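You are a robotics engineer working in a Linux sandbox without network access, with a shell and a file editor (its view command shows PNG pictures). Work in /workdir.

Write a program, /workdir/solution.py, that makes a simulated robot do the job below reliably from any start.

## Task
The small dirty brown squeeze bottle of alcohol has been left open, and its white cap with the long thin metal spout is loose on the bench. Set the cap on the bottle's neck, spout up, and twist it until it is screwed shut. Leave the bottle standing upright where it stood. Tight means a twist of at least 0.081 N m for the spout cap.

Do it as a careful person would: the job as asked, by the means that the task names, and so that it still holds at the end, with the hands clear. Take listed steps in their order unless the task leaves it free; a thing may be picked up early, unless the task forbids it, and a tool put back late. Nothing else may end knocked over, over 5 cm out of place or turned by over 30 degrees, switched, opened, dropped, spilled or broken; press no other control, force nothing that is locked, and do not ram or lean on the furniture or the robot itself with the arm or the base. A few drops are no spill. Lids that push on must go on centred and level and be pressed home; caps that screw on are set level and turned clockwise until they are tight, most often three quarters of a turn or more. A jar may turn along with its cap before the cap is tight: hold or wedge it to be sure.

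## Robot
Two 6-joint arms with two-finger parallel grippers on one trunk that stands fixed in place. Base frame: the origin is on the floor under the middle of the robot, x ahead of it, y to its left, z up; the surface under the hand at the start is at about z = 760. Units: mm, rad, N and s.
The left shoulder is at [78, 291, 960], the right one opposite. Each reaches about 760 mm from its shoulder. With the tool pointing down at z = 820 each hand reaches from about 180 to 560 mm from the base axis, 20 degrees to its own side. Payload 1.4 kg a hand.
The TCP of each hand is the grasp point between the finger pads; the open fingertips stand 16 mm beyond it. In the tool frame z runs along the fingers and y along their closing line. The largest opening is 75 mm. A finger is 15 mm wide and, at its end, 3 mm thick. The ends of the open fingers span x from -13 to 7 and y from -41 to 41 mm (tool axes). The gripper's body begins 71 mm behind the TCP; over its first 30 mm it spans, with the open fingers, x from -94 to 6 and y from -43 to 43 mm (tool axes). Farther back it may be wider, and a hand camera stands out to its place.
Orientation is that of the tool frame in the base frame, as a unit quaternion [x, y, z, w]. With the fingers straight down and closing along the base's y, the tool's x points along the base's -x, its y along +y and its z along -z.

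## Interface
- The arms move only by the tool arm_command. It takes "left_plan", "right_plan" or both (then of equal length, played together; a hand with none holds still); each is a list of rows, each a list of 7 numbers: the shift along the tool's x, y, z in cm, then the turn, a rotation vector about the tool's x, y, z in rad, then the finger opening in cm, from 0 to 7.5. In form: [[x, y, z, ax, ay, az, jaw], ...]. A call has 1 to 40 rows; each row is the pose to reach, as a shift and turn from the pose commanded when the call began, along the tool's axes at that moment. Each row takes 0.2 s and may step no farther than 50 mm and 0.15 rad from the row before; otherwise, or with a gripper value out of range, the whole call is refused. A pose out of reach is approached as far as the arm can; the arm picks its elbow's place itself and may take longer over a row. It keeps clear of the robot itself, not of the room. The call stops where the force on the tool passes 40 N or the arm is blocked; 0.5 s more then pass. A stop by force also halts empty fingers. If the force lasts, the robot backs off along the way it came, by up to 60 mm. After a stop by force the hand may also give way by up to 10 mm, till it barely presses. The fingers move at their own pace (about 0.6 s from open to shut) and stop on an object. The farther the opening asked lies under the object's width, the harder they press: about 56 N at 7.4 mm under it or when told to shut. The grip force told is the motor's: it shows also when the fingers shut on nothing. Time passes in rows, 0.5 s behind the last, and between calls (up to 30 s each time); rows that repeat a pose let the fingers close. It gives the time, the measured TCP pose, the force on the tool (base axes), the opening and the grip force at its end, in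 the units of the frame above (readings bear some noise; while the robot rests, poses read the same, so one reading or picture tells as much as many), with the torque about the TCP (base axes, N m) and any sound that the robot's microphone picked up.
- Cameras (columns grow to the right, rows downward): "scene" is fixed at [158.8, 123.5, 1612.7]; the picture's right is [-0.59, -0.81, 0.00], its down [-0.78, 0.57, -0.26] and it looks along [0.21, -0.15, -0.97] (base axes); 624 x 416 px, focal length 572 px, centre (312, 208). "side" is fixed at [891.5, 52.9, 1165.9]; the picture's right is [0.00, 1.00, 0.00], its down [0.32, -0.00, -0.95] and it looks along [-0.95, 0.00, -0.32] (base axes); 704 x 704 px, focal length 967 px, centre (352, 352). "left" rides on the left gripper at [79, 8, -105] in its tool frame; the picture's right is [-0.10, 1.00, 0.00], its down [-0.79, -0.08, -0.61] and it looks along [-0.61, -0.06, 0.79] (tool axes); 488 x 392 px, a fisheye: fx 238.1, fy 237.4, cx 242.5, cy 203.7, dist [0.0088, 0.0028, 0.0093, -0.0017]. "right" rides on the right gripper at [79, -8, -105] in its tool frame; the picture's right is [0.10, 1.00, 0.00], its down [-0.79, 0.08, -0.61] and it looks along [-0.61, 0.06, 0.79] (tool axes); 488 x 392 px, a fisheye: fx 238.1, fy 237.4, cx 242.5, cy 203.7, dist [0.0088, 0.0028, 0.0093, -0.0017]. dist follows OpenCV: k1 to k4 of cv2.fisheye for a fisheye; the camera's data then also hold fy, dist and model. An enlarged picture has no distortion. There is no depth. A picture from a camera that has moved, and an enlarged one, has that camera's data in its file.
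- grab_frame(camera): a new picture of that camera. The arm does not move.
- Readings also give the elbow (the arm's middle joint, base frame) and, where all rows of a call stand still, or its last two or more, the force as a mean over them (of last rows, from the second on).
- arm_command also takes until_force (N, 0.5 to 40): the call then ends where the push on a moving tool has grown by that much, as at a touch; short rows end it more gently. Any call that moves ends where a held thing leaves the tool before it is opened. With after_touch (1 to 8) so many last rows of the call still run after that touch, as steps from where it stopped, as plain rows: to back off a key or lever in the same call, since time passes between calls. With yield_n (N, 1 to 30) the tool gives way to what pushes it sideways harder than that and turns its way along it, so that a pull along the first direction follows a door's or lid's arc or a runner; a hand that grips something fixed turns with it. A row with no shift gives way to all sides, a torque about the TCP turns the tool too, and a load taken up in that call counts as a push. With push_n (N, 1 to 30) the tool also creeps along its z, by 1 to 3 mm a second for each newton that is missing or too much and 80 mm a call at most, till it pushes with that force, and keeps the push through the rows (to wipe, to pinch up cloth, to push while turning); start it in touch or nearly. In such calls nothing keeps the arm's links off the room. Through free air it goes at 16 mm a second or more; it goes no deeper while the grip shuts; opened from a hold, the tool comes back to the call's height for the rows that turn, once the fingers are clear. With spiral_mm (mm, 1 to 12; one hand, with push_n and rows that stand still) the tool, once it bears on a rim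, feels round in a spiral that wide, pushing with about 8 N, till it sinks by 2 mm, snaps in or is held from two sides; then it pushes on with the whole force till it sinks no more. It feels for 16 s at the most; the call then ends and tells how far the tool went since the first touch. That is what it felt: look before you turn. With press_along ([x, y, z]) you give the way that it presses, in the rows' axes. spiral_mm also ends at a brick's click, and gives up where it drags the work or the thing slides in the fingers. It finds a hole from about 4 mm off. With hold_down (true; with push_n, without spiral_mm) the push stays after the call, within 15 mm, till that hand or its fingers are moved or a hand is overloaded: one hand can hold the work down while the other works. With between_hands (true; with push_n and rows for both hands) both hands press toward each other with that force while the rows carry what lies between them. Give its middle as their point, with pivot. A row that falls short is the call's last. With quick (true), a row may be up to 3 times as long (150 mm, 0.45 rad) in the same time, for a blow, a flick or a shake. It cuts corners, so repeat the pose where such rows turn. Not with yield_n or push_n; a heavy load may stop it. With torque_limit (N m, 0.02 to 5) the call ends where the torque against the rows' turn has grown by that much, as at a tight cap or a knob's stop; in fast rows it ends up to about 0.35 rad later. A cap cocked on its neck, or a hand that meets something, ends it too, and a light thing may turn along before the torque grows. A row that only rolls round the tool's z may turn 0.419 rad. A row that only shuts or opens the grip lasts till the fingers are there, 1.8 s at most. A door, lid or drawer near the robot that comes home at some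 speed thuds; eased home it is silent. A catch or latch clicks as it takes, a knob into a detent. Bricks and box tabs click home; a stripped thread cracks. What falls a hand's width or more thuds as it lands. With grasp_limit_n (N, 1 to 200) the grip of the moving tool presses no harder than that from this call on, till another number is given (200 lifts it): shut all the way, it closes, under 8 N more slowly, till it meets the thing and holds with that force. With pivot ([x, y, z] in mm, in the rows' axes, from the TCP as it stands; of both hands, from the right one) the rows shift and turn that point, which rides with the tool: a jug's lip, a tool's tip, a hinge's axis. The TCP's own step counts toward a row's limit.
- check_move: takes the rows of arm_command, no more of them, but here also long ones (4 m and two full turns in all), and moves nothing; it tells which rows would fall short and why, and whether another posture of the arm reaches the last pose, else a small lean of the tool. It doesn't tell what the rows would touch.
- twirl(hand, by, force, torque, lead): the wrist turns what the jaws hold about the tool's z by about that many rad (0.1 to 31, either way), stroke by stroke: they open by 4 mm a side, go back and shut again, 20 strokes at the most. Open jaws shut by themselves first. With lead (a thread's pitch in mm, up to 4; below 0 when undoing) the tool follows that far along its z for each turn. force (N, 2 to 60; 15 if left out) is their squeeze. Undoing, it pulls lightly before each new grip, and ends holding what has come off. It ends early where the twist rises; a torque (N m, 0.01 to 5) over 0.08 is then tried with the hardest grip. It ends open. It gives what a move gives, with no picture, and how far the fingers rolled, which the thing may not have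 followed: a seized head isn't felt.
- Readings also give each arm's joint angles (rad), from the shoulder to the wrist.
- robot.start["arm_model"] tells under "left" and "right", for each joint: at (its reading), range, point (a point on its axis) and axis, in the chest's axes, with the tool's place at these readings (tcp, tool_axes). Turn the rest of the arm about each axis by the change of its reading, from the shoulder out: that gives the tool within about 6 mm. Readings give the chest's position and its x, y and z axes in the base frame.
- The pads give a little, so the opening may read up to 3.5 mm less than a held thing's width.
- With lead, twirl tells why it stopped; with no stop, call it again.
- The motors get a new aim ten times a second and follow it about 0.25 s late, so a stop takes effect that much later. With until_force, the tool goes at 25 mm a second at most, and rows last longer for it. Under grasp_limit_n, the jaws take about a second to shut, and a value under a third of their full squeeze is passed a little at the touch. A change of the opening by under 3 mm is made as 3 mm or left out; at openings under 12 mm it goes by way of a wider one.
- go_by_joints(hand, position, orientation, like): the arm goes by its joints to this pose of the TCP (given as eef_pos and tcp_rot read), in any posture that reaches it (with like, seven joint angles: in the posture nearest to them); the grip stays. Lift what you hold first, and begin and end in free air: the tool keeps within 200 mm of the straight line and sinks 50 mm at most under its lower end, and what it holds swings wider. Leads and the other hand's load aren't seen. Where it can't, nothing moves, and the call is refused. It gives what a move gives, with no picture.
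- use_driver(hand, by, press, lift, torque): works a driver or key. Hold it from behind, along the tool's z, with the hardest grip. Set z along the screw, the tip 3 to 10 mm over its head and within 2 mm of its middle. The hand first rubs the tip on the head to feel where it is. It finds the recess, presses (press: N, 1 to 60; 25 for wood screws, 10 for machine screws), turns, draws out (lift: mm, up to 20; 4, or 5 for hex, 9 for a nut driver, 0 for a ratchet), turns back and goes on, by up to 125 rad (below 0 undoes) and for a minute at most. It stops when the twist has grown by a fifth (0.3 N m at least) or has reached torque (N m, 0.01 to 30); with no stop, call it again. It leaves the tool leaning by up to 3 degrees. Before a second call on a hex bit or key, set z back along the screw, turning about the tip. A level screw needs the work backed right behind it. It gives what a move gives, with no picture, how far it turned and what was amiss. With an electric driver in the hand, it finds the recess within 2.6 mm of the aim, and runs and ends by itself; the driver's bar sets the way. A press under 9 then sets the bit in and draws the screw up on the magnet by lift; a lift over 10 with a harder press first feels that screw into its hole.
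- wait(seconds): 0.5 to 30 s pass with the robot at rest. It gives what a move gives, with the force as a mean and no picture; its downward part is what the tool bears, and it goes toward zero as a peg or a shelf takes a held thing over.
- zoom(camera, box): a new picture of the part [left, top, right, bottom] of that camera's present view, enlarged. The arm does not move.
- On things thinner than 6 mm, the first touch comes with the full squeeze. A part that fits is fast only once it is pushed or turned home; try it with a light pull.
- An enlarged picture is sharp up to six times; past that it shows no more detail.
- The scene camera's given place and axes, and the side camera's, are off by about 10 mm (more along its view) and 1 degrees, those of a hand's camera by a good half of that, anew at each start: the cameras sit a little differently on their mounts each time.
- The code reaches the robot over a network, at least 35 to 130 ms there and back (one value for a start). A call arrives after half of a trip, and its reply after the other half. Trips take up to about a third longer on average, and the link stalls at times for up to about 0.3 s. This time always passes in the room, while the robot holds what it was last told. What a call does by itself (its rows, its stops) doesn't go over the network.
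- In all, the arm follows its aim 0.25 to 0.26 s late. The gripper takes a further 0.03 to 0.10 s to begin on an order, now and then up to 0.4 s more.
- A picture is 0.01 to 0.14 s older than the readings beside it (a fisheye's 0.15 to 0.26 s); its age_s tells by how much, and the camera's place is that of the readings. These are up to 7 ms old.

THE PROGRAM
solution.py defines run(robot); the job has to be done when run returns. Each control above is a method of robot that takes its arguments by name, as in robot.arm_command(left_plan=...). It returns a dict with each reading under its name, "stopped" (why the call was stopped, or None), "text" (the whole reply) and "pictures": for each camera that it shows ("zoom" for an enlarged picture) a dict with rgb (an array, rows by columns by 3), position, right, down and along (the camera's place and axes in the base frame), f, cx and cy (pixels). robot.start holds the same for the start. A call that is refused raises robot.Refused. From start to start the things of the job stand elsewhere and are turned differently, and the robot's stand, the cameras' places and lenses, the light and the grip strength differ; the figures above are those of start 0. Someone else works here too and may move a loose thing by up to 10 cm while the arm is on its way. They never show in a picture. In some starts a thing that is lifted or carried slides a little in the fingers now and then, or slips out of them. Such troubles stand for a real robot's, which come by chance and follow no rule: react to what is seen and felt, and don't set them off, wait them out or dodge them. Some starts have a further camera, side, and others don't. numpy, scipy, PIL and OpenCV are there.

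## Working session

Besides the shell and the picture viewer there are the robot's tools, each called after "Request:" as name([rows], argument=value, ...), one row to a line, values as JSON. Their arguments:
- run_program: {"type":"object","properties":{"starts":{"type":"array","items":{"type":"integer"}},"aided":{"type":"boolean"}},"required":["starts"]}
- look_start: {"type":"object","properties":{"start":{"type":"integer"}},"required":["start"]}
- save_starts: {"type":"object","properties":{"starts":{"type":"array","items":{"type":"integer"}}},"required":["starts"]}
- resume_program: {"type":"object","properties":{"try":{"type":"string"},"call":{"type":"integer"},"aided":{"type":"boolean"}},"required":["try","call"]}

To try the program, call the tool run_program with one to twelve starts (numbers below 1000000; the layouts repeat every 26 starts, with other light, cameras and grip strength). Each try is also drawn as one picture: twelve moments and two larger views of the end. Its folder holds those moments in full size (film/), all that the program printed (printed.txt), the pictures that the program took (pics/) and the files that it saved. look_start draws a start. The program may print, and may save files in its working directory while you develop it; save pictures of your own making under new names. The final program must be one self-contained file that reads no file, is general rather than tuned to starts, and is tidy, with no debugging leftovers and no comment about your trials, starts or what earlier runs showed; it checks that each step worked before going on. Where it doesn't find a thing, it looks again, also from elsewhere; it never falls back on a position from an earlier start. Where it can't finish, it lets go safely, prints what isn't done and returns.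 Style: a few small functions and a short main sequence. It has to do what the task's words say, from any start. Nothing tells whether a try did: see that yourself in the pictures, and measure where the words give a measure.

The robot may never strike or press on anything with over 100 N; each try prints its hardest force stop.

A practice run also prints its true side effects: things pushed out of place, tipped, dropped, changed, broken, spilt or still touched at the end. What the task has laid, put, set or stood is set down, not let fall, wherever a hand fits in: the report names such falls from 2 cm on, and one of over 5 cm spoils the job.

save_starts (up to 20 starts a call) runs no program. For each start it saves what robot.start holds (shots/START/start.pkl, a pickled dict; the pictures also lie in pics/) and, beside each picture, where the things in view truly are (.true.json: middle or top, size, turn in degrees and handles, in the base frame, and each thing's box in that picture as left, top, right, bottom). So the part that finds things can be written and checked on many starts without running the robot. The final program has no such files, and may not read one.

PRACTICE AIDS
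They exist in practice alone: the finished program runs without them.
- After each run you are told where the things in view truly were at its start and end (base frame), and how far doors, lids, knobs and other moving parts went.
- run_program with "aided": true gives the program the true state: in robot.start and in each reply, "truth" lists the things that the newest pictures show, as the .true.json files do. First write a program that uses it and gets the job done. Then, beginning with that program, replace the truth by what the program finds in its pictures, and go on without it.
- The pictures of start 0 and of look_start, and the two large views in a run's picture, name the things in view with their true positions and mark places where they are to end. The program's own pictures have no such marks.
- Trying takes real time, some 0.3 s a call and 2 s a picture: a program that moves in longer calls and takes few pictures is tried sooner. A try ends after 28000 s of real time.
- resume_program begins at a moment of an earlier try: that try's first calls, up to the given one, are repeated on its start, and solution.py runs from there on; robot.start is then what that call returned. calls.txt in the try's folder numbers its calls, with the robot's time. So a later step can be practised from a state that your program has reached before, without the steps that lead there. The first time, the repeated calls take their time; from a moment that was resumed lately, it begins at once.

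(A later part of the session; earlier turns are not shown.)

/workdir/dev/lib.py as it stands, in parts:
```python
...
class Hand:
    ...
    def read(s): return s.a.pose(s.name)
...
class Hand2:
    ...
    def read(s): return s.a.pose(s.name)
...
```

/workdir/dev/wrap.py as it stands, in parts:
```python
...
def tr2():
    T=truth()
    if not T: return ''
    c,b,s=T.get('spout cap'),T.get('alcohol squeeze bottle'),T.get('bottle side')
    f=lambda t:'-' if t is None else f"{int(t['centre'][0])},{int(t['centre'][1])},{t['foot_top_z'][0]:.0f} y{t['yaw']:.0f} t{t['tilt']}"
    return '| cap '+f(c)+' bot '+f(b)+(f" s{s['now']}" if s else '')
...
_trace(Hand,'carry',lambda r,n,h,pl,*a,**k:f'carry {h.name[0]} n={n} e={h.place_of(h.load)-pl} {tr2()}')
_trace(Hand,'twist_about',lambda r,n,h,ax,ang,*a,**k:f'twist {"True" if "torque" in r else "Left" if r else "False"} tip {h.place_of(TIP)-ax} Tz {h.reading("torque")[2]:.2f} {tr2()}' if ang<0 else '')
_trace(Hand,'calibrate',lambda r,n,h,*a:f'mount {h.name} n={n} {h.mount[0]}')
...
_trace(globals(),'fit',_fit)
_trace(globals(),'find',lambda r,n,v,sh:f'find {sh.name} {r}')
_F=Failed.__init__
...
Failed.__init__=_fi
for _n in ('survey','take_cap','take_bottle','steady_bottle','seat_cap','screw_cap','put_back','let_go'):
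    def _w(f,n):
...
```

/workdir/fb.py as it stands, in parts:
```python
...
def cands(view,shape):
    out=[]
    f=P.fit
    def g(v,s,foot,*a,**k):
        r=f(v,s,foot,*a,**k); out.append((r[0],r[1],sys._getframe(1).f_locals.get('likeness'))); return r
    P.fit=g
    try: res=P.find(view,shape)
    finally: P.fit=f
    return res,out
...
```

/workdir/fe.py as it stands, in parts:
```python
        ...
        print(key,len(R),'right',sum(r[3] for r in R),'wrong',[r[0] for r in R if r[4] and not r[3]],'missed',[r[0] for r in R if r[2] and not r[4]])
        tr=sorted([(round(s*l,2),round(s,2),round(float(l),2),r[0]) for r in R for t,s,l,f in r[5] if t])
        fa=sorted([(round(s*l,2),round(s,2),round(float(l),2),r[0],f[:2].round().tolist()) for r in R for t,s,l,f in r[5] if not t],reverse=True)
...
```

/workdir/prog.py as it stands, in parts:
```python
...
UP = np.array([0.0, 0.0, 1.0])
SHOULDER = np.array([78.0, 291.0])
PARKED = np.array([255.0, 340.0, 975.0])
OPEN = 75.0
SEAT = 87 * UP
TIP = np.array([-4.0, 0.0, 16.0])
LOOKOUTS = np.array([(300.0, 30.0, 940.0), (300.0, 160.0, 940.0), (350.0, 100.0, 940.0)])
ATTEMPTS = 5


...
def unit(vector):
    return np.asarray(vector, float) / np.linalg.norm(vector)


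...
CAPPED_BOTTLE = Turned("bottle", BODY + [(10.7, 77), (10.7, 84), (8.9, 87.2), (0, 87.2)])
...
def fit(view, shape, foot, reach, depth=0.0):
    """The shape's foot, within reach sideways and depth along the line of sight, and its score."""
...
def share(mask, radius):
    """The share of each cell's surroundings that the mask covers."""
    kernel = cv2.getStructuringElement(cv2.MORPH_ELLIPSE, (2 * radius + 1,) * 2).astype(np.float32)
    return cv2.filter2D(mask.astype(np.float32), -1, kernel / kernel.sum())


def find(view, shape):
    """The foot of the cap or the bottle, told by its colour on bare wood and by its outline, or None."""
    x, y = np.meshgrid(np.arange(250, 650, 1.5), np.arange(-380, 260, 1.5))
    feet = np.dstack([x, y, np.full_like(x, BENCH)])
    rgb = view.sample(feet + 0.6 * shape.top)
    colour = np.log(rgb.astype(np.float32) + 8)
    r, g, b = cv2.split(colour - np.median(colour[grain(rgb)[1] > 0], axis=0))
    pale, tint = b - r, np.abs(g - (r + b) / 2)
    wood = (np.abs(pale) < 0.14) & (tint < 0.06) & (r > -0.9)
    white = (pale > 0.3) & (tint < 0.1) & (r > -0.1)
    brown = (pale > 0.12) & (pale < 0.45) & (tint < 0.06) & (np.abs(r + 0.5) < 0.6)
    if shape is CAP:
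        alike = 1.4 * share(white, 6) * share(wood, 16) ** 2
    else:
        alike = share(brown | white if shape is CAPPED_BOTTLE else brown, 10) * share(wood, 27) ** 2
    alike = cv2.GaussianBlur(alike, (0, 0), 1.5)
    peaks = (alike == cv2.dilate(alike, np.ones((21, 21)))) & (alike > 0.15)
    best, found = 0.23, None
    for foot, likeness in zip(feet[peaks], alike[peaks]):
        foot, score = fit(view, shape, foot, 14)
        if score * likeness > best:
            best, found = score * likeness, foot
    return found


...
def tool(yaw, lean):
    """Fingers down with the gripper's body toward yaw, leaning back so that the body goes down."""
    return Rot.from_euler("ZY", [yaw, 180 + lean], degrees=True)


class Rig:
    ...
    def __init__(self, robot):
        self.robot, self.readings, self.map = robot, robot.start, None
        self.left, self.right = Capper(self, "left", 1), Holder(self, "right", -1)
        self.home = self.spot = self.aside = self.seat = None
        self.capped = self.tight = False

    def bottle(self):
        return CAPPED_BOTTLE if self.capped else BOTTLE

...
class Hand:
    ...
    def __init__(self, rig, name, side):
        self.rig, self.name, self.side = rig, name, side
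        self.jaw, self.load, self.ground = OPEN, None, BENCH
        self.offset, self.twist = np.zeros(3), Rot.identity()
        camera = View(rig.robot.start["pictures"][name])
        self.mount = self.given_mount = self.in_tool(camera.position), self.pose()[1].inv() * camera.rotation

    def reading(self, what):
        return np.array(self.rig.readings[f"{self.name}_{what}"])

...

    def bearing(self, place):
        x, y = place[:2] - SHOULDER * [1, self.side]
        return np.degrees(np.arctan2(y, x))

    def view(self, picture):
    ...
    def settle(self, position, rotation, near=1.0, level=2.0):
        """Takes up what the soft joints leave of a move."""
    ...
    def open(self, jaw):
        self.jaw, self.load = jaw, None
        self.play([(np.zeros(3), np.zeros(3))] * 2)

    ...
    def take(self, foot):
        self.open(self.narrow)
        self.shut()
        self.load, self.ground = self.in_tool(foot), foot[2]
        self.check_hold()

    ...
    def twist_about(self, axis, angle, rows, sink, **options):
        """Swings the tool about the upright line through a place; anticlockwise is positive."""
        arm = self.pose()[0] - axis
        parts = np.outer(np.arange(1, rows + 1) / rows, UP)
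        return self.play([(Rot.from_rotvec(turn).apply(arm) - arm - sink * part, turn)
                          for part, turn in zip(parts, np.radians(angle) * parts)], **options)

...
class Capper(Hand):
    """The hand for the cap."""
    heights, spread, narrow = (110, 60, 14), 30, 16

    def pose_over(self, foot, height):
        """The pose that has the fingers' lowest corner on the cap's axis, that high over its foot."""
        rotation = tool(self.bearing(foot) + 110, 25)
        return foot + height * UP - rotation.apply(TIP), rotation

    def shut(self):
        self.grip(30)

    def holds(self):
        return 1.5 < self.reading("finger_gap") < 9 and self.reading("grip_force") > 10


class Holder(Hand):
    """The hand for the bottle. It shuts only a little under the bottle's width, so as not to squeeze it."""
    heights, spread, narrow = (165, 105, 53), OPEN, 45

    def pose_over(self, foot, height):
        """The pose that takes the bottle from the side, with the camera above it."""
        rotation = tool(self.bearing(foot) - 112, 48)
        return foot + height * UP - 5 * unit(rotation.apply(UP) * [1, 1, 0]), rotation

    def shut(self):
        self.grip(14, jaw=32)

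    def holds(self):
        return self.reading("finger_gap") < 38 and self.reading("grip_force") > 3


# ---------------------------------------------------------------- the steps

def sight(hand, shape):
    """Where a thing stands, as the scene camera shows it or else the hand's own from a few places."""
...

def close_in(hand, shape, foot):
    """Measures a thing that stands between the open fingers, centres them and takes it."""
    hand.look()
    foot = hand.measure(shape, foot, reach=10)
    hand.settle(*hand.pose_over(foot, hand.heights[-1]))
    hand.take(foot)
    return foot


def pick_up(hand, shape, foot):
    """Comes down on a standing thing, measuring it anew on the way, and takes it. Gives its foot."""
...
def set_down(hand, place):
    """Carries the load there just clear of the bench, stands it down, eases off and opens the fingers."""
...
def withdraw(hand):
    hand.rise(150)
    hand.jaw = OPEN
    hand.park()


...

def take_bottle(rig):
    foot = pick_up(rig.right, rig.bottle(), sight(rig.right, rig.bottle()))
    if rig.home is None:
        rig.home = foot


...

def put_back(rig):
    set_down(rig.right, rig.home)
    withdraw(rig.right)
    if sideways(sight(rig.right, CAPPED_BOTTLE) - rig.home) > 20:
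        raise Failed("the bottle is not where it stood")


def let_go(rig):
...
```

```bash
cd /workdir && cp prog.py dev/prog_v4.py && python3 - <<'E'
s=open('prog.py').read()
def rep(a,b,n=1):
    global s
    assert s.count(a)==n,(a,s.count(a))
    s=s.replace(a,b)
rep('''def find(view, shape):
    """The foot of the cap or the bottle, told by its colour on bare wood and by its outline, or None."""
''','''def find(view, shape, shoulder):
    """The foot of the cap or the bottle within reach, told by its colour on bare wood and its outline, or None."""
''')
rep('''        alike = 1.4 * share(white, 6) * share(wood, 16) ** 2
    else:
        alike = share(brown | white if shape is CAPPED_BOTTLE else brown, 10) * share(wood, 27) ** 2
    alike = cv2.GaussianBlur(alike, (0, 0), 1.5)
    peaks = (alike == cv2.dilate(alike, np.ones((21, 21)))) & (alike > 0.15)
    best, found = 0.23, None
    for foot, likeness in zip(feet[peaks], alike[peaks]):
        foot, score = fit(view, shape, foot, 14)
        if score * likeness > best:
            best, found = score * likeness, foot
    return found
''','''        best, alike = 0.19, share(white, 6) * share(wood, 16)
    else:
        best, alike = 0.11, share(brown | white if shape is CAPPED_BOTTLE else brown, 10) * share(wood, 27)
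    alike = cv2.GaussianBlur(alike, (0, 0), 1.5)
    peaks = (alike == cv2.dilate(alike, np.ones((21, 21)))) & (alike > best)
    peaks &= np.hypot(x - shoulder[0], y - shoulder[1]) < REACH
    found = None
    for foot, likeness in zip(feet[peaks], alike[peaks]):
        foot, score = fit(view, shape, foot, 14)
        if score ** 2 * likeness > best:
            best, found = score ** 2 * likeness, foot
    return found
''')
rep('''SHOULDER = np.array([78.0, 291.0])
''','''SHOULDER = np.array([78.0, 291.0])
REACH = 620.0
''')
rep('''ATTEMPTS = 5
''','''SWIVEL = 25.0
ATTEMPTS = 5
''')
rep('''        self.capped = self.tight = False
''','''        self.capped, self.tight, self.swivels = False, False, 0
''')
rep('''        self.rig, self.name, self.side = rig, name, side
''','''        self.rig, self.name, self.side = rig, name, side
        self.shoulder = SHOULDER * [1, side]
''')
rep('''    def bearing(self, place):
        x, y = place[:2] - SHOULDER * [1, self.side]
        return np.degrees(np.arctan2(y, x))
''','''    def pose_over(self, foot, height, turn=0):
        """The pose that has the hand's working point on a thing's axis, that high over its foot."""
        x, y = foot[:2] - self.shoulder
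        rotation = tool(np.degrees(np.arctan2(y, x)) + self.yaw + turn, self.lean)
        return foot + height * UP - rotation.apply(self.point), rotation
''')
rep('''    """The hand for the cap."""
    heights, spread, narrow = (110, 60, 14), 30, 16

    def pose_over(self, foot, height):
        """The pose that has the fingers' lowest corner on the cap's axis, that high over its foot."""
        rotation = tool(self.bearing(foot) + 110, 25)
        return foot + height * UP - rotation.apply(TIP), rotation
''','''    """The hand for the cap. It works with the lowest corner of its fingers."""
    yaw, lean, point = 110, 25, TIP
    heights, spread, narrow = (110, 60, 14), 30, 16
''')
rep('''    """The hand for the bottle. It shuts only a little under the bottle's width, so as not to squeeze it."""
    heights, spread, narrow = (165, 105, 53), OPEN, 45

    def pose_over(self, foot, height):
        """The pose that takes the bottle from the side, with the camera above it."""
        rotation = tool(self.bearing(foot) - 112, 48)
        return foot + height * UP - 5 * unit(rotation.apply(UP) * [1, 1, 0]), rotation
''','''    """The hand for the bottle. It shuts only a little under the bottle's width, so as not to squeeze it."""
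    yaw, lean, point = -112, 48, np.array([3.3, 0.0, 3.7])
    heights, spread, narrow = (165, 105, 53), OPEN, 45
''')
rep('''        return self.reading("finger_gap") < 38 and self.reading("grip_force") > 3
''','''        return self.reading("finger_gap") < 38 and self.reading("grip_force") > 3

    def on_soft_side(self):
        return self.reading("finger_gap") < 33.6
''')
rep('find(view, shape)\n        if foot','find(view, shape, hand.shoulder)\n        if foot')
rep('''def close_in(hand, shape, foot):
''','''def close_in(hand, shape, foot, turn=0):
''')
rep('''    hand.settle(*hand.pose_over(foot, hand.heights[-1]))
    hand.take(foot)
''','''    hand.settle(*hand.pose_over(foot, hand.heights[-1], turn))
    hand.take(foot)
''')
rep('''def take_bottle(rig):
    foot = pick_up(rig.right, rig.bottle(), sight(rig.right, rig.bottle()))
    if rig.home is None:
        rig.home = foot
''','''def swivel(rig, foot, way):
    """Turns the bottle, which stands between the open fingers, one step on its foot; +1 is anticlockwise."""
    hand = rig.right
    foot = close_in(hand, rig.bottle(), foot, -way * SWIVEL / 2)
    hand.twist_about(foot, way * SWIVEL, 10, sink=0)
    hand.open(hand.spread)
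    rig.swivels += way
    return foot


def take_bottle(rig):
    """Takes the bottle by its firm sides, turning it as far as that needs."""
    hand = rig.right
    foot = pick_up(hand, rig.bottle(), sight(hand, rig.bottle()))
    if rig.home is None:
        rig.home = foot
    for _ in range(4):
        if hand.on_soft_side():
            hand.open(hand.spread)
            foot = close_in(hand, rig.bottle(), swivel(rig, foot, -1))
''')
rep('''def put_back(rig):
    set_down(rig.right, rig.home)
    withdraw(rig.right)
''','''def put_back(rig):
    """Stands the bottle where and as it stood."""
    foot = set_down(rig.right, rig.home)
    while rig.swivels < 0:
        foot = swivel(rig, foot, +1)
    withdraw(rig.right)
''')
open('prog.py','w').write(s)
w=open('dev/wrap.py').read()
w=w.replace("lambda r,n,v,sh:f'find","lambda r,n,v,sh,*a:f'find").replace("'put_back','let_go')","'put_back','let_go','swivel')")
w=w.replace("{tr2()}' if ang<0 else '')","{tr2()}' if ang<0 and h.name=='left' else '' if h.name=='left' else f'swv {ang} {tr2()}')")
open('dev/wrap.py','w').write(w)
f=open('fb.py').read()
f=f.replace("res=P.find(view,shape)","res=P.find(view,shape,P.SHOULDER*[1,1 if shape is P.CAP else -1])")
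open('fb.py','w').write(f)
f=open('fe.py').read()
f=f.replace("round(s*l,2)","round(s*s*l,2)")
open('fe.py','w').write(f)
E
time python3 fe.py
```

```text
cap 96 right 88 wrong [] missed ['shots/111', 'shots/119', 'shots/15', 'shots/27', 'shots/30', 'shots/4', 'shots/44', 'shots/59']
 true low [(0.07000000029802322, 0.5199999809265137, 0.25, 'shots/44'), (0.07000000029802322, 0.5799999833106995, 0.22, 'shots/4'), (0.09000000357627869, 0.6600000262260437, 0.22, 'shots/111'), (0.15000000596046448, 0.7099999785423279, 0.3, 'shots/59'), (0.17000000178813934, 0.75, 0.29, 'shots/119'), (0.1899999976158142, 0.6899999976158142, 0.4, 'shots/197'), (0.1899999976158142, 0.7599999904632568, 0.33, 'shots/30'), (0.20000000298023224, 0.6899999976158142, 0.42, 'shots/17'), (0.20000000298023224, 0.7099999785423279, 0.4, 'shots/10')]
 true low score [0.5199999809265137, 0.5799999833106995, 0.6600000262260437, 0.6700000166893005, 0.6800000071525574, 0.6800000071525574, 0.6800000071525574, 0.6800000071525574]
 false high [(0.14000000059604645, 0.6600000262260437, 0.32, 'runs/028_start38', [461.0, 13.0]), (0.14000000059604645, 0.6499999761581421, 0.34, 'runs/027_start34', [431.0, -55.0]), (0.14000000059604645, 0.6499999761581421, 0.33, 'runs/028_start39', [521.0, -73.0]), (0.14000000059604645, 0.6499999761581421, 0.32, 'shots/39', [521.0, -73.0]), (0.14000000059604645, 0.6200000047683716, 0.36, 'runs/023_start19', [431.0, -71.0]), (0.14000000059604645, 0.6200000047683716, 0.35, 'shots/30', [537.0, -39.0])]
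 false high score [(0.6800000071525574, 0.26), (0.6800000071525574, 0.26), (0.6800000071525574, 0.26), (0.6700000166893005, 0.3), (0.6700000166893005, 0.3), (0.6600000262260437, 0.32), (0.6600000262260437, 0.29), (0.6600000262260437, 0.28), (0.6600000262260437, 0.28), (0.6600000262260437, 0.24), (0.6600000262260437, 0.23), (0.6600000262260437, 0.23)]
bottle 96 right 94 wrong [] missed ['shots/59', 'shots/93']
 true low [(0.03999999910593033, 0.4099999964237213, 0.22, 'shots/93'), (0.10000000149011612, 0.5400000214576721, 0.36, 'shots/59'), (0.10999999940395355, 0.5099999904632568, 0.43, 'shots/22'), (0.12999999523162842, 0.5299999713897705, 0.46, 'shots/119'), (0.15000000596046448, 0.5299999713897705, 0.53, 'shots/197'), (0.1599999964237213, 0.5299999713897705, 0.55, 'shots/145'), (0.17000000178813934, 0.5199999809265137, 0.63, 'shots/137'), (0.17000000178813934, 0.5199999809265137, 0.63, 'shots/28'), (0.17000000178813934, 0.5299999713897705, 0.6, 'shots/18')]
 true low score [0.4099999964237213, 0.5099999904632568, 0.5199999809265137, 0.5199999809265137, 0.5199999809265137, 0.5199999809265137, 0.5199999809265137, 0.5299999713897705]
 false high [(0.12999999523162842, 0.5400000214576721, 0.46, 'shots/15', [254.0, 46.0]), (0.10999999940395355, 0.6600000262260437, 0.26, 'shots/18', [592.0, -16.0]), (0.10000000149011612, 0.44999998807907104, 0.49, 'shots/18', [292.0, 48.0]), (0.09000000357627869, 0.6100000143051147, 0.23, 'shots/137', [614.0, -11.0]), (0.09000000357627869, 0.5799999833106995, 0.26, 'shots/33', [575.0, -2.0]), (0.07999999821186066, 0.5799999833106995, 0.24, 'shots/67', [544.0, 0.0])]
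 false high score [(0.6600000262260437, 0.26), (0.6600000262260437, 0.16), (0.6399999856948853, 0.16), (0.6399999856948853, 0.16), (0.6399999856948853, 0.15), (0.6399999856948853, 0.14), (0.6399999856948853, 0.13), (0.6399999856948853, 0.13), (0.6399999856948853, 0.13), (0.6299999952316284, 0.16), (0.6299999952316284, 0.13), (0.6299999952316284, 0.12)]
capped 31 right 31 wrong [] missed []
 true low [(0.2199999988079071, 0.5400000214576721, 0.75, 'runs/027_start31'), (0.23000000417232513, 0.550000011920929, 0.76, 'runs/027_start33'), (0.23000000417232513, 0.550000011920929, 0.77, 'runs/028_start33'), (0.23000000417232513, 0.550000011920929, 0.78, 'runs/023_start23'), (0.23000000417232513, 0.5699999928474426, 0.71, 'runs/028_start39'), (0.25, 0.5699999928474426, 0.76, 'runs/023_start28'), (0.25, 0.5799999833106995, 0.75, 'runs/023_start25'), (0.25999999046325684, 0.5799999833106995, 0.77, 'runs/028_start14'), (0.25999999046325684, 0.6000000238418579, 0.71, 'runs/023_start21')]
 true low score [0.5400000214576721, 0.550000011920929, 0.550000011920929, 0.550000011920929, 0.5699999928474426, 0.5699999928474426, 0.5799999833106995, 0.5799999833106995]
 false high [(0.10000000149011612, 0.47999998927116394, 0.42, 'runs/027_start36', [661.0, -82.0]), (0.10000000149011612, 0.4699999988079071, 0.43, 'runs/028_start36', [660.0, -80.0]), (0.09000000357627869, 0.49000000953674316, 0.37, 'runs/027_start34', [598.0, 41.0]), (0.09000000357627869, 0.49000000953674316, 0.37, 'runs/027_start32', [579.0, 29.0]), (0.09000000357627869, 0.47999998927116394, 0.4, 'runs/027_start35', [656.0, -126.0]), (0.09000000357627869, 0.47999998927116394, 0.39, 'runs/028_start35', [656.0, -127.0])]
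 false high score [(0.5899999737739563, 0.14), (0.5899999737739563, 0.13), (0.5799999833106995, 0.17), (0.5400000214576721, 0.14), (0.5400000214576721, 0.13), (0.5400000214576721, 0.12), (0.5299999713897705, 0.14), (0.5299999713897705, 0.14), (0.5299999713897705, 0.12), (0.5199999809265137, 0.13), (0.5199999809265137, 0.12), (0.5, 0.24)]
real	1m5.061s
user	0m56.021s
sys	0m9.080s
```

```bash
cd /workdir && cat prog.py dev/wrap.py > solution.py && python3 -c "import solution"
```

```text
(no output)
```

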